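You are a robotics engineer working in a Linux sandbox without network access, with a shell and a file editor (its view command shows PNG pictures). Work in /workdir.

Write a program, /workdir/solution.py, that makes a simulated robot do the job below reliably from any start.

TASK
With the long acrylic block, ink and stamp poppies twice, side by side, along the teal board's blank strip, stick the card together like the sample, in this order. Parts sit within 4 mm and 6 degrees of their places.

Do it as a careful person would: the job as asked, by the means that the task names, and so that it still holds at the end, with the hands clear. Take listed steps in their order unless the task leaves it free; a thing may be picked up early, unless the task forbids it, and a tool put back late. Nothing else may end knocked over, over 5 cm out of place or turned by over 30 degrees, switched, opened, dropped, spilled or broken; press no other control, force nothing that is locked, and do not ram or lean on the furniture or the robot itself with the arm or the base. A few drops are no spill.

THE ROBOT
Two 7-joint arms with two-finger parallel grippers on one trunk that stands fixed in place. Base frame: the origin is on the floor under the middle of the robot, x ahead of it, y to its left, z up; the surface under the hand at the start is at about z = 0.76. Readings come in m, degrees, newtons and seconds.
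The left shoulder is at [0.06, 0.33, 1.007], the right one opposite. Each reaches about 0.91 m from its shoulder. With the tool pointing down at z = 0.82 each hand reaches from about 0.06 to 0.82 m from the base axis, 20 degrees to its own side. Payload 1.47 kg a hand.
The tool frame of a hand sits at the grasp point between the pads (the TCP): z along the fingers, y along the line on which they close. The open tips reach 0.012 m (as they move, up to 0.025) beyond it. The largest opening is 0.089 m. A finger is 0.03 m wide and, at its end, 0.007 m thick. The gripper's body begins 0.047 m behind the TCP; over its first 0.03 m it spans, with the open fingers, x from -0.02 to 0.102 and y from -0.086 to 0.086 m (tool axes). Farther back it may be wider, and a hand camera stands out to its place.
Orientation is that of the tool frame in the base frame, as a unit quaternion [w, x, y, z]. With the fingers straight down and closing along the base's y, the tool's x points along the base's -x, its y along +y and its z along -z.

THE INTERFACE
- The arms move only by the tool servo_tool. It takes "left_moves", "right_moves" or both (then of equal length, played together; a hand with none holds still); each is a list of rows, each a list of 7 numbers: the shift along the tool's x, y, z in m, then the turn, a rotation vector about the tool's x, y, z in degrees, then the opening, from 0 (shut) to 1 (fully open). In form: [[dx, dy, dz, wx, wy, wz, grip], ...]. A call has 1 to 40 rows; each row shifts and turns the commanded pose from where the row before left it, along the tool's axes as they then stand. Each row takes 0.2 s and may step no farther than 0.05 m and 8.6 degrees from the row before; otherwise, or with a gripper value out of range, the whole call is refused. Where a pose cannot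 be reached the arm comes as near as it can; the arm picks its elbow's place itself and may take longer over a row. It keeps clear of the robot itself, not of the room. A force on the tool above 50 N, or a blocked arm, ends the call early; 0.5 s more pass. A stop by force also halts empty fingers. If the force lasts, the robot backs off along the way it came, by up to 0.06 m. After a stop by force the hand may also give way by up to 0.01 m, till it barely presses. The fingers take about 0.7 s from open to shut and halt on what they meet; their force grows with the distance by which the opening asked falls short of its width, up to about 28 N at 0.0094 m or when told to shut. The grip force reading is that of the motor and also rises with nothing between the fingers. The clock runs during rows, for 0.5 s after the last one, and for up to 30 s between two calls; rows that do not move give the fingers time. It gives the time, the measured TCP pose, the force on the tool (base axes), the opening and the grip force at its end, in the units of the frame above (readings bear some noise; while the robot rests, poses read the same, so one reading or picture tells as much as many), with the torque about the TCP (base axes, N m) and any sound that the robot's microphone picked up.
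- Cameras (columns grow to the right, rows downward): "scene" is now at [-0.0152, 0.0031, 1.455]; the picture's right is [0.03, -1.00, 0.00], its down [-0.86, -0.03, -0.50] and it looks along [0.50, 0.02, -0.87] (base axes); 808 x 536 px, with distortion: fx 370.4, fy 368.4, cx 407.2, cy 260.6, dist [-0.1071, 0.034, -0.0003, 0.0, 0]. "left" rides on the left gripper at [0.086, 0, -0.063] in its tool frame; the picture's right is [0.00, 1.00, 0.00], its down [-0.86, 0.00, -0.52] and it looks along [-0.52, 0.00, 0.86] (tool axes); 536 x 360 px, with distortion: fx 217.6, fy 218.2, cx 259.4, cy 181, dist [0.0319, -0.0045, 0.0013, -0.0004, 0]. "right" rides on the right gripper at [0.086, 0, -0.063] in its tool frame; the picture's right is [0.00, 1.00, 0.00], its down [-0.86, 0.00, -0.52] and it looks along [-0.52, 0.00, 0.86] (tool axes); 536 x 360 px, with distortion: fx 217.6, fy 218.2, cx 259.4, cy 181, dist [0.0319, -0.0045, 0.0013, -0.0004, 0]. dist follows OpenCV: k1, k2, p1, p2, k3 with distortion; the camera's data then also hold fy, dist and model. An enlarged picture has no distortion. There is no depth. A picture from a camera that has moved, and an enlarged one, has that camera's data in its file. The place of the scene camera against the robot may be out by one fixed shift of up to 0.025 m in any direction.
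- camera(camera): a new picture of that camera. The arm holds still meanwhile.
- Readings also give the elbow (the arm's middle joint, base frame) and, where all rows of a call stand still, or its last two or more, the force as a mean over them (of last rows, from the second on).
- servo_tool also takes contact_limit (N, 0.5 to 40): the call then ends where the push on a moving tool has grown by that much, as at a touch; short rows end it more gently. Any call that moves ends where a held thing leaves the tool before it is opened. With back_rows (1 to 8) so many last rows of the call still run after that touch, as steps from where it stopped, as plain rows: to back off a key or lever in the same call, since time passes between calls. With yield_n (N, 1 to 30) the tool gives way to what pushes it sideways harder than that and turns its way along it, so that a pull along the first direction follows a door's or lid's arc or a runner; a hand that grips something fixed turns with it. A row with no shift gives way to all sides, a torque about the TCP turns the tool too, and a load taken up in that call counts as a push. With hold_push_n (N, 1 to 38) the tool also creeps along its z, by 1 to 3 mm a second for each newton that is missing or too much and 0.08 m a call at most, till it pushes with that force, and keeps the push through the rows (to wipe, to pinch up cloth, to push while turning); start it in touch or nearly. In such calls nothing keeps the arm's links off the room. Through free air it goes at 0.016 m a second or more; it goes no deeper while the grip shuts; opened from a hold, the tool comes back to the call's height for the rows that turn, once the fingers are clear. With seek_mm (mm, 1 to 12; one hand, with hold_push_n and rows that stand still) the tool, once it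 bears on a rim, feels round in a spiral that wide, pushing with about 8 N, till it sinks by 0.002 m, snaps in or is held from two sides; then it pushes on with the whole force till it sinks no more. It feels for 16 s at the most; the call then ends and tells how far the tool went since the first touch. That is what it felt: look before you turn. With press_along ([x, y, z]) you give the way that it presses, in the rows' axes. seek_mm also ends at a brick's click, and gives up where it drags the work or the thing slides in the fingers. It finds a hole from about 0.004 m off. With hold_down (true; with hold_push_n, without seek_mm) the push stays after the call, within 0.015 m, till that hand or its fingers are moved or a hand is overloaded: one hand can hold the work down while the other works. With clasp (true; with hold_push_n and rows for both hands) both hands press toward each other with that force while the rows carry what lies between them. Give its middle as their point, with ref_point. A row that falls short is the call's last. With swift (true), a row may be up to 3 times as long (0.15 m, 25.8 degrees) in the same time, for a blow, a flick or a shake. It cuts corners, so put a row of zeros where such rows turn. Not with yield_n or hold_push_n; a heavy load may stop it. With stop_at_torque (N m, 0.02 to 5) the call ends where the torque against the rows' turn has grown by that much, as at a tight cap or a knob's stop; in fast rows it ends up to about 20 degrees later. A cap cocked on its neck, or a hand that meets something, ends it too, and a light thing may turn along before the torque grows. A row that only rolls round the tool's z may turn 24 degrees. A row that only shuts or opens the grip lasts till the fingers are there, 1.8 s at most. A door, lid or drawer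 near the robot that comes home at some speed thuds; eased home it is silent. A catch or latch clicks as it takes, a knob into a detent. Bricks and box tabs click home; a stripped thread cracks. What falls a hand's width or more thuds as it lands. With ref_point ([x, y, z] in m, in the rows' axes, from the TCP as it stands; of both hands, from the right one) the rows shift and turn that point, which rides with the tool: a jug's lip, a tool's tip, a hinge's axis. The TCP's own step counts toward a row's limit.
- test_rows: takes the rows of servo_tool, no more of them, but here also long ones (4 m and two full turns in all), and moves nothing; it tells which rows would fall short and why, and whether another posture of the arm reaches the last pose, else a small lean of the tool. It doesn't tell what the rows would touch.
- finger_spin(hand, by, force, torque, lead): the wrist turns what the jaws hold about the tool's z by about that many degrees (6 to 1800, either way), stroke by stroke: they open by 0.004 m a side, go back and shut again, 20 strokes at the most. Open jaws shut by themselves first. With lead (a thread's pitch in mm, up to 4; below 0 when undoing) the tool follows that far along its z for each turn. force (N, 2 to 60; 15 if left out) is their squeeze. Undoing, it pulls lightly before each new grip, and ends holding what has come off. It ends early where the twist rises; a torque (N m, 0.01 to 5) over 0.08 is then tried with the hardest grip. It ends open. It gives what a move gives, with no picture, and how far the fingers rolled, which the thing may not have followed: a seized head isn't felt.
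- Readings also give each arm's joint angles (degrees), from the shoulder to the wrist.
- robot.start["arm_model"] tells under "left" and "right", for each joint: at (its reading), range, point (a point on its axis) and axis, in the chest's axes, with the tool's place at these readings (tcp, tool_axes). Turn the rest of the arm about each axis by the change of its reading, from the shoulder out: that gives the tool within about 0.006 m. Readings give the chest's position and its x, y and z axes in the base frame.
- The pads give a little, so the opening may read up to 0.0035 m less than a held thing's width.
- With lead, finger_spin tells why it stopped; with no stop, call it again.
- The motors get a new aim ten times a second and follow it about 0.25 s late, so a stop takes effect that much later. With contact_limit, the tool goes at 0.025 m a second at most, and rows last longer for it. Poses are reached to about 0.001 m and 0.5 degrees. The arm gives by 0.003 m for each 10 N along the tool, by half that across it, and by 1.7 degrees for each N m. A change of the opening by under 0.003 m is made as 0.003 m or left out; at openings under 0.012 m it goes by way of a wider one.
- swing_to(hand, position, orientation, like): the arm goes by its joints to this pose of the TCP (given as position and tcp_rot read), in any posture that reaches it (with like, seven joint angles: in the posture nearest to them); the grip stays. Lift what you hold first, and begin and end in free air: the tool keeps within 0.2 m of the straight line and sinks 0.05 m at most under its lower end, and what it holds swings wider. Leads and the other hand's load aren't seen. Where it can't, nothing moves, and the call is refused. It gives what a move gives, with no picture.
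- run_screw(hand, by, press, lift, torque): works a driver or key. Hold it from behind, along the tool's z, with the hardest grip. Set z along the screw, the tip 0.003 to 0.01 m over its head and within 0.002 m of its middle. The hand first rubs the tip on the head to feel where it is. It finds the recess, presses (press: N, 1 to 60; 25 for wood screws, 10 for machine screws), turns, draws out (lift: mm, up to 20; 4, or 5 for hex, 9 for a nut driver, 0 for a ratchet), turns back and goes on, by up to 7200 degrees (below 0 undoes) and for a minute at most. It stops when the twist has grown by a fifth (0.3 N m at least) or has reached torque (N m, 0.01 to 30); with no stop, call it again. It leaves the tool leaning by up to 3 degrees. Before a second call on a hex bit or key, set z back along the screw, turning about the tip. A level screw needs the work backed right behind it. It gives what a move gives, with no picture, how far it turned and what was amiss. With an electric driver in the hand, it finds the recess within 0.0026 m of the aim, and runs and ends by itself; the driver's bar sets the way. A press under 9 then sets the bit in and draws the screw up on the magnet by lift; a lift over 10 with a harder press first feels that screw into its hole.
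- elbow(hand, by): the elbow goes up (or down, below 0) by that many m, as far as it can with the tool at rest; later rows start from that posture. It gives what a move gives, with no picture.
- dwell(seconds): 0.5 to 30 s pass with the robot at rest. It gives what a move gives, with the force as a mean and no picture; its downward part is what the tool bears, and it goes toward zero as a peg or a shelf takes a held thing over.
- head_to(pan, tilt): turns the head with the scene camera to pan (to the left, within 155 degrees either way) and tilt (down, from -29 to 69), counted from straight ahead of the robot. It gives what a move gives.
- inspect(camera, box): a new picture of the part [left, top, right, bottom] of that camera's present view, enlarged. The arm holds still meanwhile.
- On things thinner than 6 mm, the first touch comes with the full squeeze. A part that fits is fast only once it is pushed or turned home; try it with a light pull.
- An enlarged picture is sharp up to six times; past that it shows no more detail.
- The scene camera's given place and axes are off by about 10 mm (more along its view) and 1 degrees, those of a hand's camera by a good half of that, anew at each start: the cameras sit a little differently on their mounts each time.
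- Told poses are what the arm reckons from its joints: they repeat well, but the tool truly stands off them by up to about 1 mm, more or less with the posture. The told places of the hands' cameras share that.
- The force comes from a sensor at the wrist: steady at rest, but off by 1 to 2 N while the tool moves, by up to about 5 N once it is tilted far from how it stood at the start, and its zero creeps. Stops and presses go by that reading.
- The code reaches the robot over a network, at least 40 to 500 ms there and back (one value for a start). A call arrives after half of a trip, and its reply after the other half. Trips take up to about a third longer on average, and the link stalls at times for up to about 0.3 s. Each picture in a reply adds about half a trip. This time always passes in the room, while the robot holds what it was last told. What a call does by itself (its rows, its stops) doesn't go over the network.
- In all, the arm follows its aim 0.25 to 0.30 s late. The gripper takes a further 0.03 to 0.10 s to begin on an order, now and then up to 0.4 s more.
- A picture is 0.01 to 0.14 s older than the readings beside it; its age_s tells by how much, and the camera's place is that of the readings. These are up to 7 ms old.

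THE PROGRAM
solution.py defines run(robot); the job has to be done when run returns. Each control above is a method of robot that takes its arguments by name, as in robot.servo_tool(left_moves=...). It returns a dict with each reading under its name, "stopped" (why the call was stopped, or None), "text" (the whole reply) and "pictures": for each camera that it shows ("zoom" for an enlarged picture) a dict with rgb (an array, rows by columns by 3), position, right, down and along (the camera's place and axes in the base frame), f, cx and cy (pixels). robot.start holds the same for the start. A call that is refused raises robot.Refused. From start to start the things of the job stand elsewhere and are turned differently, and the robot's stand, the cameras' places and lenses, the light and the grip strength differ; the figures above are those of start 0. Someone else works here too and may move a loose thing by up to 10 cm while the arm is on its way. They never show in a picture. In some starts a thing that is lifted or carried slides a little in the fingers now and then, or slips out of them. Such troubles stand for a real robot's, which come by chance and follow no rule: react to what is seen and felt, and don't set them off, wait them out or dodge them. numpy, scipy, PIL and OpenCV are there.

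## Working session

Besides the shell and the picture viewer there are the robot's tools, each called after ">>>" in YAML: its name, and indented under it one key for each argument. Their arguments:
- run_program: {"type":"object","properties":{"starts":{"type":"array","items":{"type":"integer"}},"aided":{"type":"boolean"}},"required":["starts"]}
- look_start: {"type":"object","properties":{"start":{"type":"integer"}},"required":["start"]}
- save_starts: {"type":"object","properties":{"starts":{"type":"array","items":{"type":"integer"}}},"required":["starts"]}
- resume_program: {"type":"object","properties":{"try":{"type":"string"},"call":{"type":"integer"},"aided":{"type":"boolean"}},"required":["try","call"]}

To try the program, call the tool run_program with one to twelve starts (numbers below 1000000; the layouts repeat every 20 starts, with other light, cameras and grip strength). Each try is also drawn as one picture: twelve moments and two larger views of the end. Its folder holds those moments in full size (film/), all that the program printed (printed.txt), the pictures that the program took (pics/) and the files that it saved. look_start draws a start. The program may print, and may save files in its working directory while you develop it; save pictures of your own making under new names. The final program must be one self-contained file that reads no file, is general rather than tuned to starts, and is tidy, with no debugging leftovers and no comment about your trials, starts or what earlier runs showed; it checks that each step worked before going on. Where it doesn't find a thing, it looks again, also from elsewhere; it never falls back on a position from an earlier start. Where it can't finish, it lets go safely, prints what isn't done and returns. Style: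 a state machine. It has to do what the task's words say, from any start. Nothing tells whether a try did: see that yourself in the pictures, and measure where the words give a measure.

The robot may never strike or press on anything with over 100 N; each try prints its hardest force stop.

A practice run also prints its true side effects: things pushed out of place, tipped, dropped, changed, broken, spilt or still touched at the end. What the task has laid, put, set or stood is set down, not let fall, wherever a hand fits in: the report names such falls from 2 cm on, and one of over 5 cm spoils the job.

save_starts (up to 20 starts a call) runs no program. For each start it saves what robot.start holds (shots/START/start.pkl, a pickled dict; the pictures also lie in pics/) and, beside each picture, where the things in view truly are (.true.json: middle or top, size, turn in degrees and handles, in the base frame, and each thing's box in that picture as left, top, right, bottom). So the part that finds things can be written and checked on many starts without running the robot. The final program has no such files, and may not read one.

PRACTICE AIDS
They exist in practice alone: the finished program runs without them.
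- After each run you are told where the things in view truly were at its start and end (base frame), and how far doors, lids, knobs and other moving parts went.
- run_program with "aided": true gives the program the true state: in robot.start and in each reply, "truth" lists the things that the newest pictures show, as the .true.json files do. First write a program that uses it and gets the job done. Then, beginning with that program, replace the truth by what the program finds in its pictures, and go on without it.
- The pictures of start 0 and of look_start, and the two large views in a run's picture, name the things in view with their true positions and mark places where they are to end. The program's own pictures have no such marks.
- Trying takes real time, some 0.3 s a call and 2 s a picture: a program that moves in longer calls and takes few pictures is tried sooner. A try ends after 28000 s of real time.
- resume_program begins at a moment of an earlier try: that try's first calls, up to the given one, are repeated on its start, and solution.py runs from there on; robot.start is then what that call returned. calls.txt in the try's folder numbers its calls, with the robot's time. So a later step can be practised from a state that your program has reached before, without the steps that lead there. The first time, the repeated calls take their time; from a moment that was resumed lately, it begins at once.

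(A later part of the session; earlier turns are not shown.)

```bash
cd /workdir; cat dev/parts/p1_geometry.py dev/parts/p2_vision.py
```

```text
"""Stamp two poppy prints on the blank strip, then stick the card together like the sample.

Flat things are described in their own frame: axis a points to the top of the finished
card, axis b to its left. Sizes in the drawings are in mm, everything else is in m,
degrees and N. The job itself is the state machine `Job` at the end of the file.
"""
from contextlib import suppress
from dataclasses import dataclass, field
from enum import Enum, auto

import cv2
import numpy as np
from scipy.optimize import least_squares
from scipy.spatial.transform import Rotation

MM = 0.001

# Heights in the base frame. Each hand ties its own readings to them by touching the card.
TABLE_Z = 0.760
LABEL_Z = 0.764          # back of the stamp, seen through the block
BOARD_Z = 0.771
CARD_Z = 0.7726
FELT_Z = 0.778
STAND_Z = 0.7788         # top of the little stands that hold the parts ready
EASEL_Z = 0.892
TRAVEL_Z = 0.94          # an empty hand clears the easel here
PAPER = 0.0024           # thickness of a part with its sticky foam


# ---------------------------------------------------------------- plane geometry

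def rot2(degrees):
    c, s = np.cos(np.radians(degrees)), np.sin(np.radians(degrees))
    return np.array([[c, -s], [s, c]])


def wrap(degrees, period=360.0):
    return (degrees + period / 2) % period - period / 2


def lift(xy, z):
    xy = np.asarray(xy, float)
    return np.concatenate([xy, np.broadcast_to(z, xy.shape[:-1])[..., None]], axis=-1)


def prism(outline, low, high):
    return np.vstack([lift(outline, low), lift(outline, high)])


def rectangle(a, b, centre=(0, 0)):
    return (np.array([[-a, -b], [a, -b], [a, b], [-a, b]]) / 2 + centre) * MM


def circle(radius, centre=(0, 0), degrees=np.arange(0, 360, 10)):
    turn = np.radians(degrees)
    return (radius * np.stack([np.cos(turn), np.sin(turn)], axis=1) + centre) * MM


def depth_in(outline, xy):
    """How far a point lies inside an outline; negative outside."""
    return cv2.pointPolygonTest(np.float32(outline / MM), tuple(float(v) for v in xy / MM), True) * MM


def edge_points(outline, spacing):
    """Points along an anticlockwise outline, with their outward normals."""
    points, normals = [], []
    for p, q in zip(outline, np.roll(outline, -1, axis=0)):
        length = np.linalg.norm(q - p)
        if length > 0:
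            count = max(1, int(length / spacing))
            points += [p + (q - p) * (i + 0.5) / count for i in range(count)]
            normals += [np.array([q[1] - p[1], p[0] - q[0]]) / length] * count
    return np.array(points), np.array(normals)


def clearance(outline, others):
    """The least gap between an outline and others; negative where they overlap."""
    points = np.vstack([outline, edge_points(outline, 2 * MM)[0]])
    return min((-depth_in(other, point) for other in others for point in points), default=1.0)


class Pose:
    """Place and turn of a flat thing. p * q is q, given in p's frame, seen from outside."""

    def __init__(self, xy=(0, 0), yaw=0.0):
        self.xy, self.yaw = np.array(xy, float), float(yaw)

    def at(self, local):
        return self.xy + np.asarray(local, float) @ rot2(self.yaw).T

    def local(self, xy):
        return (np.asarray(xy, float) - self.xy) @ rot2(self.yaw)

    def inverse(self):
        return Pose(self.local((0, 0)), -self.yaw)

    def __mul__(self, other):
        return Pose(self.at(other.xy), self.yaw + other.yaw)

    def distance(self, other):
        return float(np.linalg.norm(self.xy - other.xy))

    def close_to(self, other, distance, degrees, period=360.0):
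        return self.distance(other) <= distance and abs(wrap(self.yaw - other.yaw, period)) <= degrees

    def turned_towards(self, yaw, period):
        """The same pose of a symmetric thing, named by the turn that is nearest to yaw."""
        return Pose(self.xy, yaw + wrap(self.yaw - yaw, period))


def spot(a, b, yaw=0.0):
    return Pose((a * MM, b * MM), yaw)


# ---------------------------------------------------------------- colours

def ramp(value, low, high):
    return np.clip((value - low) / (high - low), 0, 1)


def warmth(rgb):
    return (rgb[..., 0] - rgb[..., 1]) / (rgb[..., 0] + rgb[..., 1] + 10)


def yellowness(rgb):
    return (rgb[..., 1] - rgb[..., 2]) / (rgb[..., 1] + rgb[..., 2] + 10)


def teal(rgb):
    return ramp(warmth(rgb), -0.05, -0.17) * ramp(rgb.max(axis=-1), 30, 60)


def pale(rgb):
    return ramp(warmth(rgb), -0.17, -0.04) * ramp(rgb.max(axis=-1), 30, 70)


def white(rgb):
    return pale(rgb) * ramp(yellowness(rgb), 0.12, 0.05)


def red(rgb):
    return ramp(warmth(rgb) - np.maximum(yellowness(rgb), 0), 0.08, 0.35)


def orange(rgb):
    return ramp(yellowness(rgb), 0.08, 0.33) * ramp(warmth(rgb), -0.1, 0.05)


def green(rgb):
    return ramp(yellowness(rgb), 0.04, 0.22) * ramp(warmth(rgb), -0.02, -0.14)


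def black(rgb):
    return ramp(rgb.max(axis=-1), 120, 50) * ramp(np.abs(warmth(rgb)), 0.2, 0.08)


def navy(rgb):
    rgb = cv2.GaussianBlur(rgb, (0, 0), 0.8)
    return ramp(warmth(rgb) + yellowness(rgb), -0.08, -0.3) * ramp(rgb.max(axis=-1), 150, 100)


def brightness(rgb):
    return rgb[..., 2] / 128


def inked(rgb):
    """Thin dark marks, whatever the light on the paper around them."""
    grey = rgb.mean(axis=-1)
    return 2 * (1 - grey / (cv2.morphologyEx(grey, cv2.MORPH_CLOSE, np.ones((13, 13))) + 5))


# ---------------------------------------------------------------- pictures

class View:
    """A picture with its camera. fix corrects the told mount: a shift and a rotation vector."""

    def __init__(self, picture, fix=np.zeros(6)):
        self.picture = picture
        told = np.array([picture['right'], picture['down'], picture['along']], float).T
        self.origin = np.array(picture['position'], float) + told @ fix[:3]
        self.axes = told @ Rotation.from_rotvec(fix[3:]).as_matrix()
        self.focal = np.array([picture['f'], picture.get('fy', picture['f'])], float)
        self.centre = np.array([picture['cx'], picture['cy']], float)
        self.dist = np.array(picture.get('dist', np.zeros(5)), float)
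        self.clear = np.ones(picture['rgb'].shape[:2], np.uint8)

    def project(self, points):
        seen = (points - self.origin) @ self.axes
        flat = np.clip(seen[..., :2] / np.maximum(seen[..., 2:], 1e-3), -1.8, 1.8)
        x, y = flat[..., 0], flat[..., 1]
        k1, k2, p1, p2, k3 = self.dist
        r2 = x * x + y * y
        radial = 1 + r2 * (k1 + r2 * (k2 + r2 * k3))
        bent = np.stack([x * radial + 2 * p1 * x * y + p2 * (r2 + 2 * x * x),
                         y * radial + 2 * p2 * x * y + p1 * (r2 + 2 * y * y)], axis=-1)
        return bent * self.focal + self.centre

    def ground(self, pixels, z):
        """Where the rays through these pixels meet the level z."""
        flat = ((pixels - self.centre) / self.focal).reshape(-1, 1, 2)
        rays = lift(cv2.undistortPoints(flat, np.eye(3), self.dist).reshape(-1, 2), 1.0) @ self.axes.T
        return self.origin[:2] + rays[:, :2] * ((z - self.origin[2]) / rays[:, 2:])

    def hide(self, corners):
        """Leave the convex body with these corners out of all measurements."""
        body = (corners[:, None] + (corners - corners[:, None]) * np.linspace(0, 1, 9)[:, None, None, None])
        body = body.reshape(-1, 3)
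        body = body[(body - self.origin) @ self.axes[:, 2] > 0.005]
        if len(body) >= 3:
            cv2.fillConvexPoly(self.clear, cv2.convexHull(self.project(body).astype(np.int32)), 0)

    def sample(self, colour, points, blur=0.0):
        """A colour measure at a 2-D array of points, and which of them are in sight."""
        pixels = self.project(points).astype(np.float32)
        measure = colour(self.picture['rgb'].astype(np.float32)).astype(np.float32)
        if blur:
            distance = np.linalg.norm(points.mean(axis=(0, 1)) - self.origin)
            measure = cv2.GaussianBlur(measure, (0, 0), blur * self.focal[0] / distance)
        return (cv2.remap(measure, pixels, None, cv2.INTER_LINEAR),
                cv2.remap(self.clear, pixels, None, cv2.INTER_NEAREST).astype(np.float32))

    def plan(self, colour, pose, z, half, cell, blur=0.0):
        """The level z around a pose as seen from above; columns run along a, rows along b."""
        a, b = (np.arange(-n, n + 1) * cell for n in np.broadcast_to(half, 2))
        return self.sample(colour, lift(pose.at(np.stack(np.meshgrid(a, b), axis=-1)), z), blur)


class Pattern:
    """How a flat thing looks from above in one colour measure: values, and where they count."""

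    def __init__(self, colour, outline, band, cell=0.25 * MM, blur=0.5 * MM, least=0.6):
        """A filled outline, judged within band of its edge; a match must reach the quality least."""
        self.colour, self.band, self.cell, self.blur, self.least = colour, band, cell, blur, least
        self.extent = np.abs(outline).max(axis=0) + band
        self.half = np.ceil(self.extent / cell).astype(int)
        self.values = np.zeros(2 * self.half[::-1] + 1, np.float32)
        self.paint(outline, 1.0)
        inside = self.values.astype(np.uint8)
        from_edge = sum(cv2.distanceTransform(side, cv2.DIST_L2, 3) for side in (inside, 1 - inside))
        self.inside = self.values.copy()
        self.weights = np.float32(from_edge * cell <= band)

    def paint(self, outline, value):
        corners = np.round((outline / self.cell + self.half) * 16).astype(np.int32)
        cv2.fillPoly(self.values, [corners], value, shift=4)

    def resampled(self, cell, blur):
        half = np.ceil(self.extent / cell).astype(int)
        scale = self.cell / cell
        shrink = np.column_stack([np.eye(2) * scale, half - self.half * scale])
        soft = [cv2.GaussianBlur(self.values, (0, 0), blur / self.cell),
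                cv2.GaussianBlur(self.weights, (0, 0), 0.4 / scale)]
        return half, [cv2.warpAffine(layer, shrink, tuple(int(n) for n in 2 * half + 1)) for layer in soft]


def correlate(image, clear, values, weights):
    """Normalised correlation over the pixels in sight, for every shift of the pattern."""
    def total(layer, kernel):
        return cv2.matchTemplate(layer, kernel, cv2.TM_CCORR)

    values = values - np.float32(np.average(values, weights=weights))
    count = total(clear, weights) + 1e-3
    image_sum, pattern_sum = total(clear * image, weights), total(clear, weights * values)
    image_spread = total(clear * image ** 2, weights) - image_sum ** 2 / count
    pattern_spread = total(clear, weights * values ** 2) - pattern_sum ** 2 / count
    shared = total(clear * image, weights * values) - image_sum * pattern_sum / count
    spread = np.maximum(pattern_spread * (image_spread + 0.004 * count), 1e-6)
    in_sight = pattern_spread / np.sum(weights * values ** 2)
    return shared / np.sqrt(spread) * ramp(in_sight, 0.2, 0.4)


def best_pose(view, pattern, near, z, reach, turn, cell):
    """One pass over all shifts within reach and all turns within turn, on a grid of cell."""
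    blur = max(0.6 * cell, pattern.blur)
    half, (values, weights) = pattern.resampled(cell, blur)
    shifts = int(np.ceil(reach / cell))
    radius = int(np.hypot(*half) + 1.42 * shifts) + 1
    layers = view.plan(pattern.colour, near, z, radius, cell, 0.8 * blur)
    step = np.degrees(1.5 / np.hypot(*half))
    steps = int(np.ceil(turn / step))
    best = Pose(near.xy, near.yaw), -1.0
    for yaw in np.linspace(-turn, turn, 2 * steps + 1):
        turned = np.column_stack([rot2(yaw), radius - rot2(yaw) @ (half + shifts)])
        size = tuple(int(n) for n in 2 * (half + shifts) + 1)
        image, clear = (cv2.warpAffine(layer, turned, size, flags=cv2.INTER_LINEAR | cv2.WARP_INVERSE_MAP)
                        for layer in layers)
        _, quality, _, peak = cv2.minMaxLoc(correlate(image, clear, values, weights))
        if quality > best[1]:
            best = near * Pose(yaw=yaw) * Pose((np.array(peak) - shifts) * cell), quality
    return best, step


def match(view, pattern, near, z, reach, turn):
    """The pose at level z where the pattern fits best, from coarse to fine, and how well it fits."""
    cell = max(min(reach / 8, pattern.band / 2), pattern.cell)
    while True:
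        (near, quality), step = best_pose(view, pattern, near, z, reach, turn, cell)
        if cell <= pattern.cell:
            return near, quality
        reach, turn, cell = 2 * cell, min(turn, 1.5 * step), max(cell / 2.5, pattern.cell)


def find_edges(view, points, normals, z, reach):
    """Where pale paper gives way to teal along each normal, and which of them are sound."""
    steps = np.linspace(-reach, reach, 41)
    lines = lift(points[:, None] + steps[:, None] * normals[:, None], z)
    profile, clear = view.sample(lambda rgb: rgb[..., 0], lines)
    fall = -np.gradient(cv2.GaussianBlur(profile, (9, 1), 1.5), axis=1)
    peak = fall.max(axis=1)
    around_peak = np.abs(np.arange(len(steps)) - fall.argmax(axis=1)[:, None]) <= 8
    weight = np.maximum(fall - 0.5 * peak[:, None], 0) * around_peak + 1e-12
    offset = weight @ steps / weight.sum(axis=1)
    sound = clear.all(axis=1) & (np.abs(offset) < 0.85 * reach)
    if sound.any():
        sound &= peak > 0.25 * np.median(peak[sound])
    return points + offset[:, None] * normals, sound


def fit_camera(sightings):
    """From (view, rough pose) of the card seen several ways: the camera's fix, the card's
    pose, and the share of its edge that agrees with them."""
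    points, normals = edge_points(CARD_OUTLINE, 3 * MM)
    views, poses = zip(*sightings)
    fix, card = np.zeros(6), poses[-1]
    for reach in (8 * MM, 4 * MM, 2.5 * MM):
        edges = []
        for view, pose in zip(views, poses):
            view = View(view.picture, fix)
            found, sound = find_edges(view, pose.at(points), normals @ rot2(pose.yaw).T, CARD_Z, reach)
            if sound.sum() > 10:
                edges.append((view.picture, view.project(lift(found[sound], CARD_Z)), sound))

        def misfit(x):
            pose = Pose(x[6:8], x[8])
            gaps = [np.sum((pose.local(View(picture, x[:6]).ground(pixels, CARD_Z)) - points[sound])
                           * normals[sound], axis=1) / MM for picture, pixels, sound in edges]
            return np.concatenate(gaps + [x[:3] / 0.01, x[3:6] / 0.02])

        fit = least_squares(misfit, np.r_[fix, card.xy, card.yaw], loss='cauchy', f_scale=0.4,
                            x_scale=[1e-3] * 8 + [0.1])
        fix, card = fit.x[:6], Pose(fit.x[6:8], fit.x[8])
        poses = [card] * len(views)
    return fix, card, np.sum(np.abs(fit.fun) < 0.6) / (len(points) * len(views))
```

```bash
cd /workdir; cat dev/parts/p3_things.py dev/parts/p4_hand.py
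```

```text
# ---------------------------------------------------------------- the things of the job

CARD_OUTLINE = rectangle(108, 139.7)
BOARD_OUTLINE = rectangle(210, 510, (40, 0))         # in the card's frame, like the easel
EASEL_OUTLINE = rectangle(72, 152, (109, 0))
BLOCK_OUTLINE = rectangle(59, 148)
STRIP_OUTLINE = rectangle(57, 140)
BORDER_OUTLINE = rectangle(10, 140)
BANNER_OUTLINE = np.array([(-10, -32), (0, -27), (10, -32), (10, 32), (0, 27), (-10, 32)]) * MM
POPPY_OUTLINE = circle(12.6, degrees=np.arange(0, 360, 36))
PETALS_OUTLINE = np.vstack([circle(6.6, rot2(turn) @ (6.7, 0), turn + np.linspace(-72, 72, 9))
                            for turn in range(0, 360, 72)])
CENTRE_OUTLINE = circle(6)
LABEL_OUTLINE = np.array([(-25, -35), (-16.5, -37.2), (1.5, -38), (17.7, -27.4), (24.7, -9.2),
                          (24.5, 11.3), (18, 26), (2.5, 38), (-25, 35.3)]) * MM
FELT_OUTLINE = rectangle(47, 75)

# The stamp's picture is a line of grass under flowers, given as (a, b, radius).
# The upper flowers are drawn differently on the stamp's label.
GRASS_OUTLINE = rectangle(2, 67, (-22.3, 0))
LOW_FLOWERS = [(-12.1, 24, 3.8), (-11.8, 7.5, 3.8), (-11.8, -6.7, 3.8), (-12, -23.5, 3.8), (-0.4, 30.3, 5.3),
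               (-2.8, 15.1, 5), (1.9, 0.2, 6), (-2.7, -14.4, 5), (-0.2, -29.6, 5.3)]
PRINT_FLOWERS = LOW_FLOWERS + [(11, 21.3, 5.8), (16.6, 7.7, 6.2), (16.6, -6.7, 6.2), (11, -20.7, 6.2)]
LABEL_FLOWERS = LOW_FLOWERS + [(11.5, 14.3, 6.5), (16.5, -4, 5.5), (15.7, -17.7, 5), (10.8, -26.7, 4.5)]
PRINT_PLACES = [spot(0, 33.5), spot(0, -33.5)]       # in the strip's frame


def draw_poppies(pattern, flowers, paper, ink):
    for a, b, radius in flowers:
        for size, value in ((radius + 0.3, ink), (radius - 0.3, paper), (0.4 * radius, ink)):
            pattern.paint(circle(size, (a, b)), value)
    pattern.paint(GRASS_OUTLINE, (paper + ink) / 2)
    return pattern


def label_pattern():
    pattern = Pattern(brightness, LABEL_OUTLINE, 3 * MM, 0.3 * MM, blur=1 * MM, least=0.45)
    pattern.weights, pattern.values = np.maximum(pattern.weights, pattern.inside), 0.3 + 0.7 * pattern.inside
    return draw_poppies(pattern, LABEL_FLOWERS, 1.0, -1.0)


def print_pattern():
    pattern = Pattern(inked, rectangle(48, 66), 3 * MM, 0.3 * MM, blur=0.8 * MM, least=0.4)
    pattern.weights, pattern.values = pattern.inside, np.zeros_like(pattern.values)
    return draw_poppies(pattern, PRINT_FLOWERS, 0.0, 1.0)


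def photo_pattern(view, outline, pose, z):
    """The ink marks within an outline, just as they look in this view."""
    pattern = Pattern(inked, 0.95 * outline, 4 * MM, blur=0.7 * MM, least=0.7)
    pattern.values, clear = view.plan(inked, pose, z, pattern.half, pattern.cell)
    pattern.weights = pattern.inside * clear
    return pattern


@dataclass(eq=False)
class Thing:
    """Something flat that a hand has to find."""
    name: str
    hand: 'Hand'
    pattern: Pattern
    outline: np.ndarray
    symmetry: int                # it looks the same again after this turn; 0 if it is round
    pose: Pose                   # where it was last seen or is expected
    base: float                  # the height that it rests at
    face: float = PAPER          # how far above its base the pattern lies
    thickness: float = PAPER
    place: Pose = None           # where the sample has it, in the card's frame
    beneath: 'Thing' = None      # the part that it goes on, if not on the card itself
    press_spots: tuple = (0,)    # in mm along b
    slack: int = 0               # how far from its middle it may be gripped, in mm along b
    flats: tuple = (0,)          # the directions across which it can be gripped
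    stand: Pose = None           # where it lay ready, in the card's frame
    held: Pose = None            # while in the fingers: its pose in the hand's frame ...
    hang: float = 0.0            # ... and how far its base hangs under the TCP
    pressed: bool = False
    picks: int = 0
    failed_grips: list = field(default_factory=list)

    @property
    def width(self):
        return np.ptp(self.outline, axis=0).min()

    @property
    def depth(self):
        """How far it or the fingertips that hold it reach under the TCP."""
        return max(self.hang, tip_reach(self.width))

    @property
    def place_z(self):
        return CARD_Z + (PAPER if self.beneath else 0)

    def find_in(self, view, near, base, reach, turn):
        """Its pose in a view, if it lies within reach and turn of near, and the quality of the match."""
        pose, quality = match(view, self.pattern, near, base + self.face, reach, min(turn, self.symmetry / 2))
        if quality < self.pattern.least:
            return None, quality
        return pose.turned_towards(near.yaw, self.symmetry or 360), quality

    def grips(self):
        """Poses of the hand, in this thing's frame, from which the fingers close across its width."""
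        return [spot(0, b, flat + side) for b in range(-self.slack, self.slack + 1, 5)
                for flat in self.flats for side in (90, -90)]


def card_parts(card, left, right):
    """The parts in the order of assembly: where they lie ready, and where the sample has them."""
    def part(name, hand, colour, outline, symmetry, stand, place, looks=None, **details):
        pattern = Pattern(colour, outline if looks is None else looks, 3 * MM)
        return Thing(name, hand, pattern, outline, symmetry, card * stand, STAND_Z, place=place, stand=stand, **details)

    border = dict(press_spots=(35, -35), slack=60)
    flower = dict(looks=PETALS_OUTLINE, flats=(18, 54, 90, 126, 162))
    poppies = [part('orange poppy', left, orange, POPPY_OUTLINE, 72, spot(48, 126), spot(-40, -52), **flower),
               part('red poppy', left, red, POPPY_OUTLINE, 72, spot(48, 198), spot(-40, -21), **flower)]
    return [
        part('strip', right, white, STRIP_OUTLINE, 180, spot(-8, -172), spot(13.5, 0),
             press_spots=(35, -35), slack=40),
        part('lower border', right, red, BORDER_OUTLINE, 180, spot(70, -172), spot(-20.5, 0), **border),
        part('upper border', right, red, BORDER_OUTLINE, 180, spot(112, -172), spot(47.5, 0), **border),
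        *poppies,
        part('banner', left, green, BANNER_OUTLINE, 180, spot(108, 160), spot(-40, 32), slack=25),
        *(part(f"{poppy.name}'s centre", left, black, CENTRE_OUTLINE, 0, spot(-64, 0) * poppy.stand, poppy.place,
               beneath=poppy, thickness=5 * MM, flats=range(0, 180, 15)) for poppy in poppies),
    ]


# ---------------------------------------------------------------- the hands

OPEN = 0.0888
GOOD_POSTURE = [25, -45, -50, 125, -35, 90, -110]
CAMERA_OUTLINE = rectangle(40, 50, (-82, 0))         # in the hand's frame


class Setback(Exception):
    """A step did not work out; the job recovers and tries it again."""


def tip_reach(opening):
    """How far the fingertips stand beyond the TCP: they swing on links 55 mm long."""
    return 0.055 * np.sqrt(1 - (0.6448 - (OPEN - opening) / 0.11) ** 2) - 0.029


def downward(yaw):
    return Rotation.from_euler('yz', (180, yaw), degrees=True)


class Hand:
    """An arm with its fingers pointing down. In the hand's flat frame they close along
    the second axis, and the camera rides on the negative side of the first."""

    def __init__(self, robot, side):
        self.robot, self.side = robot, side
        self.sign = 1 if side == 'left' else -1
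        self.reading = robot.start
        self.fix, self.level = np.zeros(6), 0.0      # corrections of its camera and its heights
        self.card = None                             # the card's pose as this hand sees it
        self.tare, self.parked = np.zeros(3), False
        self.opening, self.yaw = float(self.read('finger_gap')), 0.0
        self.follow()

    def read(self, name):
        return np.array(self.reading[f'{self.side}_{name}'], float)

    @property
    def position(self):
        return self.read('position') - (0, 0, self.level)

    @property
    def rotation(self):
        return Rotation.from_quat(np.roll(self.read('tcp_rot'), -1))

    @property
    def pose(self):
        x, y, _ = self.rotation.apply((-1, 0, 0))
        return Pose(self.position[:2], np.degrees(np.arctan2(y, x))).turned_towards(self.yaw, 360)

    @property
    def holding(self):
        return self.read('grasp_force') > 3 and self.read('finger_gap') > max(self.opening, 4 * MM)

    def follow(self):
        """Take the measured pose as the commanded one, as the robot does after a stop."""
        self.aim, self.axes, self.yaw = self.position, self.rotation, self.pose.yaw

    def row_to(self, aim, axes):
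        back = self.axes.inv()
        row = [*back.apply(aim - self.aim), *(back * axes).as_rotvec(degrees=True), min(self.opening / OPEN, 1.0)]
        self.aim, self.axes = aim, axes
        return [float(value) for value in row]

    def send(self, rows, **options):
        """Play rows; True if they ended at a touch that was asked for."""
        self.reading = self.robot.servo_tool(**{f'{self.side}_moves': rows}, **options)
        self.parked = False
        stopped = self.reading['stopped']
        if not stopped and np.linalg.norm(self.position - self.aim) < 0.015:
            return False
        self.follow()
        if stopped and 'contact_limit' in options and 'left the tool' not in stopped:
            return True
        raise Setback(stopped or f'the {self.side} arm fell short')

    def move(self, *waypoints, step=0.03):
        """Go in straight lines through (pose, height) waypoints."""
        path = [np.r_[self.aim, self.yaw]]
        for pose, z in waypoints:
            goal = np.r_[pose.xy, z, pose.yaw]
            change = goal - path[-1]
            count = np.ceil(max(np.linalg.norm(change[:3]) / step, abs(change[3]) / 7, 1))
            path += list(np.linspace(path[-1], goal, int(count) + 1)[1:])
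        for first in range(1, len(path), 24):
            stretch = path[first:first + 24]
            self.yaw = stretch[-1][3]
            self.send([self.row_to(point[:3], downward(point[3])) for point in stretch])

    def shift(self, by, **options):
        """Move without turning."""
        count = int(max(1, np.ceil(np.linalg.norm(by) / 0.03)))
        return self.send([self.row_to(self.aim + np.asarray(by) / count, self.axes) for _ in range(count)], **options)

    def rise_to(self, z):
        if self.aim[2] < z - MM:
            self.shift((0, 0, z - self.aim[2]))

    def set_opening(self, opening):
        self.opening = min(opening, OPEN)
        self.shift((0, 0, 0))

    def fly(self, pose, z, opening=None):
        """Go to a pose over the top of everything, unless it is close by."""
        cruise = max(z, self.aim[2], 0 if self.pose.close_to(pose, 0.02, 20) else TRAVEL_Z)
        self.rise_to(cruise)
        self.opening = self.opening if opening is None else min(opening, OPEN)
        self.move((pose, cruise), (pose, z), step=0.04)

    def settle(self, pose, z):
        """Go to a pose and make up for what the joints lag behind."""
        for _ in range(4):
            self.move((pose, z))
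            lag, twist = self.position - self.aim, (self.rotation * self.axes.inv()).as_rotvec()
            if np.abs(lag).max() < 0.4 * MM and np.degrees(np.abs(twist).max()) < 0.3:
                return
            self.aim, self.axes = self.aim + 0.7 * lag, Rotation.from_rotvec(0.7 * twist) * self.axes

    def touch(self, lowest):
        """Sink gently to the height lowest; True if the hand met something on the way."""
        self.tare = self.read('force')
        for _ in range(3):
            if not self.shift((0, 0, lowest - self.aim[2]), contact_limit=2.0):
                return False
            if self.read('force')[2] - self.tare[2] > 0.25:
                break
        return True

    def press(self, force, seconds, rocking=False):
        """From a touch, push down without dragging what lies beneath, then ease off the same way."""
        start = self.aim
        for _ in range(10):
            felt = self.read('force') - self.tare
            if felt[2] > 0.92 * force:
                break
            self.shift(MM * np.r_[0.12 * felt[:2], -0.3 * min(force - felt[2], 5)])
        else:
            raise Setback('nothing bore the push')
        if rocking:
            self.rock()
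        self.reading = self.robot.dwell(seconds=seconds)
        self.send([self.row_to(self.aim + (start - self.aim) / left, self.axes) for left in (3, 2, 1)])

    def rock(self):
        """Roll the shut fingertips onto their front edge and onto their back edge, and stand them up again."""
        aim, axes, rows = self.aim, self.axes, []
        for side in (1, -1):
            edge = (-side * 6 * MM, 0, tip_reach(0))
            for lean in (5, 10, 15, 20, 20, 20, 15, 10, 5, 0):
                leaning = axes * Rotation.from_euler('y', side * lean, degrees=True)
                rows.append(self.row_to(aim + axes.apply(edge) - leaning.apply(edge), leaning))
        self.send(rows)

    def park(self):
        """Lift the hand and swing it aside, into a posture that suits the whole job."""
        if self.parked:
            return
        with suppress(Setback):
            self.rise_to(TRAVEL_Z)
        with suppress(Setback):
            self.move((Pose((0.35, 0.25 * self.sign), self.yaw), 1.08), step=0.04)
        position, yaw = [0.35, 0.5 * self.sign, 1.08], 90.0 * self.sign
        self.reading = self.robot.swing_to(hand=self.side, position=position, like=GOOD_POSTURE,
                                           orientation=np.roll(downward(yaw).as_quat(), 1).tolist())
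        self.yaw, self.parked = yaw, True
        self.follow()

    def look(self):
        """A view from this hand's camera, without its fingers."""
        picture = self.robot.camera(camera=self.side)['pictures'][self.side]
        view = View({**picture, 'position': np.subtract(picture['position'], (0, 0, self.level))}, self.fix)
        gap = self.read('finger_gap')
        tip = tip_reach(gap)
        finger = np.array([(x, y, z) for half, thick, z in ((0.014, 0.009, tip), (0.018, 0.016, tip - 0.03),
                                                            (0.02, 0.03, -0.06))
                           for x in (-half, half) for y in (gap / 2, gap / 2 + thick)])
        for side in (1, -1):
            view.hide(self.position + self.rotation.apply(finger * (1, side, 1)))
        return view
```

```bash
cd /workdir; sed -n 1,300p dev/parts/p5_job.py
```

```text
# ---------------------------------------------------------------- the job

INK_FORCE, STAMP_FORCE, STICK_FORCE = 14.0, 20.0, 9.0
BLOCK_CARRY_Z = 0.80     # heights of a carried thing's base: low, in case it slips out
PART_CARRY_Z = 0.7875
LANE = 18 * MM           # parts travel along this line of the card, clear of easel and stands
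GRIP_DEPTH = 8.4 * MM    # the fingertips reach this far under a part's top, so that it may slide a little
GAP = 1.3 * MM           # left between neighbours, so that none comes to lie on another's edge
SUPPORTS = (TABLE_Z, BOARD_Z, CARD_Z, CARD_Z + PAPER, STAND_Z, STAND_Z + PAPER)
MOST_PICKS, MOST_PRESSES, MOST_SETBACKS, MOST_STAMPINGS = 8, 6, 8, 4


class State(Enum):
    SURVEY = auto()          # arms aside; find board, ink pad and block
    CALIBRATE = auto()       # each hand measures its camera and its height on the card
    FIND = auto()            # look at the thing in turn and decide what it needs
    PICK = auto()
    INK = auto()
    STAMP = auto()
    CHECK_PRINT = auto()
    PUT_BACK = auto()        # the block
    LAY = auto()             # a part
    PRESS = auto()
    NEXT = auto()
    RECOVER = auto()
    FINISH = auto()
    DONE = auto()


class Job:
    """Each state is the method of its name and returns the next state; a Setback leads to RECOVER."""

    def __init__(self, robot):
        self.robot = robot
        self.left, self.right = Hand(robot, 'left'), Hand(robot, 'right')
        self.card_pattern = Pattern(pale, CARD_OUTLINE, 8 * MM, 0.5 * MM, least=0.45)
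        self.print_pattern = print_pattern()
        self.block = self.pad = self.strip = self.block_home = self.label_photo = None
        self.parts, self.to_do = [], []
        self.calibrated = False
        self.block_step = State.INK                  # what comes next with the block in hand
        self.prints = self.stampings = self.setbacks = 0
        self.flaws = []

    def run(self):
        state = State.SURVEY
        while state is not State.DONE:
            try:
                state = getattr(self, state.name.lower())()
            except (Setback, self.robot.Refused) as trouble:
                print(f'{state.name.lower()}: {trouble}')
                self.setbacks += 1
                if state is State.FINISH:
                    break
                state = State.RECOVER if self.setbacks <= MOST_SETBACKS else State.FINISH
        self.report()

    @property
    def thing(self):
        return self.to_do[0]

    # ------------------------------------------------------------ states

    def survey(self):
        for hand in (self.left, self.right):
            hand.park()
        card = self.find_board()
        self.left.card = self.right.card = card
        self.parts = card_parts(card, self.left, self.right)
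        self.strip = self.parts[0]
        beside_board = card * spot(150, -370)
        self.block = Thing('acrylic block', self.right, label_pattern(), BLOCK_OUTLINE, 360, beside_board,
                           TABLE_Z, LABEL_Z - TABLE_Z, 0.02)
        self.pad = Thing('ink pad', self.right, Pattern(navy, FELT_OUTLINE, 5 * MM), FELT_OUTLINE, 180,
                         beside_board, TABLE_Z, 0.0125)
        self.to_do = [self.block] + self.parts
        for thing in (self.block, self.pad):
            self.search_with_head(thing)
        return State.CALIBRATE

    def calibrate(self):
        rough = self.right.card
        self.calibrate_hand(self.left)
        self.left.park()
        self.right.card = self.left.card
        self.calibrate_hand(self.right)
        for part in self.parts:
            part.pose = part.hand.card * part.stand
        for thing in (self.block, self.pad):
            thing.pose = self.right.card * rough.inverse() * thing.pose
        self.locate(self.pad)
        self.calibrated = True
        return State.FIND

    def find(self):
        thing = self.thing
        self.other_hand().park()
        view = self.locate(thing)
        if thing is self.block:
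            if self.block_home is None:
                self.block_home, self.label_photo = thing.pose, photo_pattern(view, LABEL_OUTLINE, thing.pose, LABEL_Z)
            at_home = thing.pose.close_to(self.block_home, 0.035, 15) and thing.base == TABLE_Z
            return State.NEXT if self.prints == len(PRINT_PLACES) and at_home else State.PICK
        if thing is self.strip and thing.pattern.colour is white:
            self.judge_prints(view)
            thing.pattern = photo_pattern(view, thing.outline, thing.pose, thing.base + thing.face)
        if self.card_has_moved(thing.hand, view):
            return State.FIND
        if thing.pressed:
            if not self.in_place(thing, 4 * MM, 6):
                self.flaws.append(f'the {thing.name} is stuck off its place')
            return State.NEXT
        if self.in_place(thing, 2.5 * MM, 3.5):
            return State.PRESS
        hemmed_in = self.best_grip(thing)[1] < 0
        if (hemmed_in or thing.picks >= 4) and self.in_place(thing, 3.6 * MM, 5.5):
            return State.PRESS
        return State.PICK

    def pick(self):
        thing, hand = self.thing, self.thing.hand
        if thing.picks >= MOST_PICKS:
            return State.FINISH
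        thing.picks += 1
        pose = self.best_grip(thing)[0]
        thing.failed_grips.append(pose)
        top = thing.base + thing.thickness + tip_reach(thing.width)      # the hand's height with the tips at its top
        swing = tip_reach(thing.width) - tip_reach(hand.opening)         # the tips sink as they close
        depth, least = (16 * MM, 12 * MM) if thing is self.block else (GRIP_DEPTH, MM)
        hand.fly(pose, top + 0.02, self.opening_for(thing))
        hand.settle(pose, top + 5 * MM)
        if hand.touch(top - depth):
            if hand.position[2] + swing > top - least:
                raise Setback(f'the fingers landed on something at the {thing.name}')
            hand.shift((0, 0, swing))
        hand.set_opening(0 if thing is self.block else thing.width - 4 * MM)
        if not hand.holding:
            raise Setback(f'the fingers missed the {thing.name}')
        thing.failed_grips.clear()
        thing.held, thing.hang = hand.pose.inverse() * thing.pose, hand.position[2] - thing.base
        if self.block_step is State.STAMP:
            self.block_step = State.INK
        self.measure_grip(thing)
        hand.rise_to(self.carry_height(thing))
        return self.use_for(thing)

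    def ink(self):
        self.locate(self.pad)
        felt = self.pad.pose.turned_towards(self.right.card.yaw, 180)
        for a in (2.5, -2.5):    # the felt is hardly larger than the stamp
            self.set_stamp_on(felt * spot(a, 0), FELT_Z)
            self.right.press(INK_FORCE, 0.5)
        self.block_step = State.STAMP
        return self.use_for(self.block)

    def stamp(self):
        self.locate(self.strip)
        self.set_stamp_on(self.strip.pose * PRINT_PLACES[self.prints], self.strip.base + PAPER)
        self.block_step = State.CHECK_PRINT
        self.stampings += 1
        self.right.press(STAMP_FORCE, 1.5)
        return self.block_step

    def check_print(self):
        self.go_beside(self.pad)
        view = self.head_view(self.strip.pose, 0.12)
        strip, _ = self.strip.find_in(view, self.strip.pose, self.strip.base, 0.05, 10)
        if strip is None:
            raise Setback('the strip is out of sight')
        place = strip * PRINT_PLACES[self.prints]
        if match(view, self.print_pattern, place, self.strip.base + PAPER, 12 * MM, 8)[1] >= self.print_pattern.least:
            self.prints += 1
        elif self.stampings >= MOST_STAMPINGS:
            return State.FINISH
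        self.block_step = State.INK if self.prints < len(PRINT_PLACES) else State.PUT_BACK
        return self.use_for(self.block)

    def put_back(self):
        hand, block = self.right, self.block
        for a, b in ((0, 0), (30, 0), (-30, 0), (0, 30), (0, -30)):
            self.bring_block(self.block_home * spot(a, b), TABLE_Z + 0.02)
            if hand.touch(TABLE_Z + block.hang - 5 * MM) and hand.position[2] - block.hang < TABLE_Z + 4 * MM:
                self.release(block, TABLE_Z)
                return State.FIND
        raise Setback('there is no room for the block')

    def lay(self):
        part, hand = self.thing, self.thing.hand
        hover = part.place_z + 7 * MM + part.depth
        self.carry(part, self.aim_for(part))
        hand.move((self.hand_pose(part, self.aim_for(part)), hover))
        if self.card_has_moved(hand, self.look_past_load(hand)):
            return State.LAY
        hand.fly(self.hand_pose(part, self.aim_for(part)), hover)
        hand.settle(self.hand_pose(part, self.aim_for(part)), hover)
        self.check_held(part)
        if self.finger_room(part, hand.pose, self.stuck_outlines(hand)) < 2 * MM:
            hand.touch(CARD_Z + PAPER + 0.5 * MM + part.depth)       # the tips stay off the stuck parts
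        elif not hand.touch(part.place_z + part.depth - 3 * MM):
            raise Setback(f'the {part.name} met nothing at its place')
        self.release(part, part.place_z)
        return State.FIND

    def press(self):
        """Press a part on. Where it sticks to the fingertips, rocking them peels them off."""
        part, hand = self.thing, self.thing.hand
        z = part.base + part.thickness + tip_reach(0)
        hand.set_opening(0)
        for b in part.press_spots:
            hand.settle(Pose(part.pose.at((0, b * MM)), hand.card.yaw + 90 * hand.sign), z + 6 * MM)
            for attempt in range(MOST_PRESSES):
                if not hand.touch(z - 3 * MM):
                    raise Setback(f'the {part.name} was not felt')
                hand.press(STICK_FORCE, 1.0, rocking=attempt > 0)
                part.pressed = True
                if self.lift_off(hand):
                    break
            else:
                raise Setback(f'the {part.name} clings to the fingers')
        return State.FIND

    def next(self):
        self.to_do.pop(0)
        self.setbacks = 0
        return State.FIND if self.to_do else State.FINISH

    def recover(self):
        if not self.calibrated:
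            return State.SURVEY
        thing, hand = self.thing, self.thing.hand
        if thing.held is not None:
            if hand.holding:
                hand.rise_to(self.carry_height(thing))
                return self.use_for(thing)
            thing.pose, thing.held = hand.pose * thing.held, None
        elif hand.holding:
            hand.set_opening(self.opening_for(thing))
        hand.rise_to(self.look_height(thing))
        self.other_hand().park()
        self.search(thing)
        return State.FIND

    def finish(self):
        if self.to_do and self.thing.held is not None and self.thing.hand.holding:
            thing = self.thing
            if thing is self.block:
                thing.hand.move((self.hand_pose(thing, self.block_home), self.carry_height(thing)))
            thing.hand.touch(TABLE_Z + thing.depth - 3 * MM)
            self.release(thing, thing.hand.position[2] - thing.hang)
        for hand in (self.left, self.right):
            hand.park()
        return State.DONE

    def report(self):
        undone = [f'print {number} is missing' for number in range(self.prints + 1, len(PRINT_PLACES) + 1)]
        if self.block in self.to_do and self.block.picks:
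            undone.append('the block may not be back in its place')
        undone += [f'the {part.name} is not stuck on' for part in self.parts if not part.pressed]
        undone += self.flaws
        print('Not done: ' + '; '.join(undone) + '.' if undone else 'The card is stamped and stuck together.')

    # ------------------------------------------------------------ finding things

    def find_board(self):
        """The card's rough pose, from the teal board in the head's picture."""
        pattern = Pattern(teal, BOARD_OUTLINE, 24 * MM, 3 * MM, least=0.5)
        for pan, tilt in ((None, None), (0, 60), (20, 50), (-20, 50)):
            if pan is not None:
                self.robot.head_to(pan=pan, tilt=tilt)
            view = View(self.robot.camera(camera='scene')['pictures']['scene'])
            card, quality = match(view, pattern, Pose((0.45, 0)), BOARD_Z, 0.35, 30)
            if quality >= pattern.least:
                return card
        raise Setback('the teal board is not in sight')

    def calibrate_hand(self, hand):
        """Feel the card's height, then fit the camera's mount to views of the card from three sides."""
        hand.fly(hand.card * spot(0, 0, 90 * hand.sign), 1.0, OPEN)
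        card, quality = match(hand.look(), self.card_pattern, hand.card, CARD_Z, 0.08, 10)
        if quality < self.card_pattern.least:
            raise Setback('the card is not in sight')
        z = CARD_Z + tip_reach(0)
        hand.fly(card * spot(-10, 0, 90 * hand.sign), z + 0.025, 0)
        if not hand.touch(z - 0.02):
            raise Setback('the card was not felt')
        hand.level += hand.position[2] - z
        hand.follow()
        hand.rise_to(z + 0.02)
        sightings = []
        for turn, z in ((90, 0.85), (90, 0.935), (170, 0.935), (10, 0.935)):
            hand.fly(card * spot(-10, 0, turn * hand.sign), z, OPEN)
            view = View(hand.look().picture)
            pose, quality = match(view, self.card_pattern, card, CARD_Z, 0.05, 10)
            if quality >= self.card_pattern.least:
                sightings.append((view, pose))
        fix, card, agreement = fit_camera(sightings) if len(sightings) >= 3 else (None, None, 0)
        if agreement < 0.6:
            raise Setback('the views of the card do not agree')
        hand.fix, hand.card = fix, card
```

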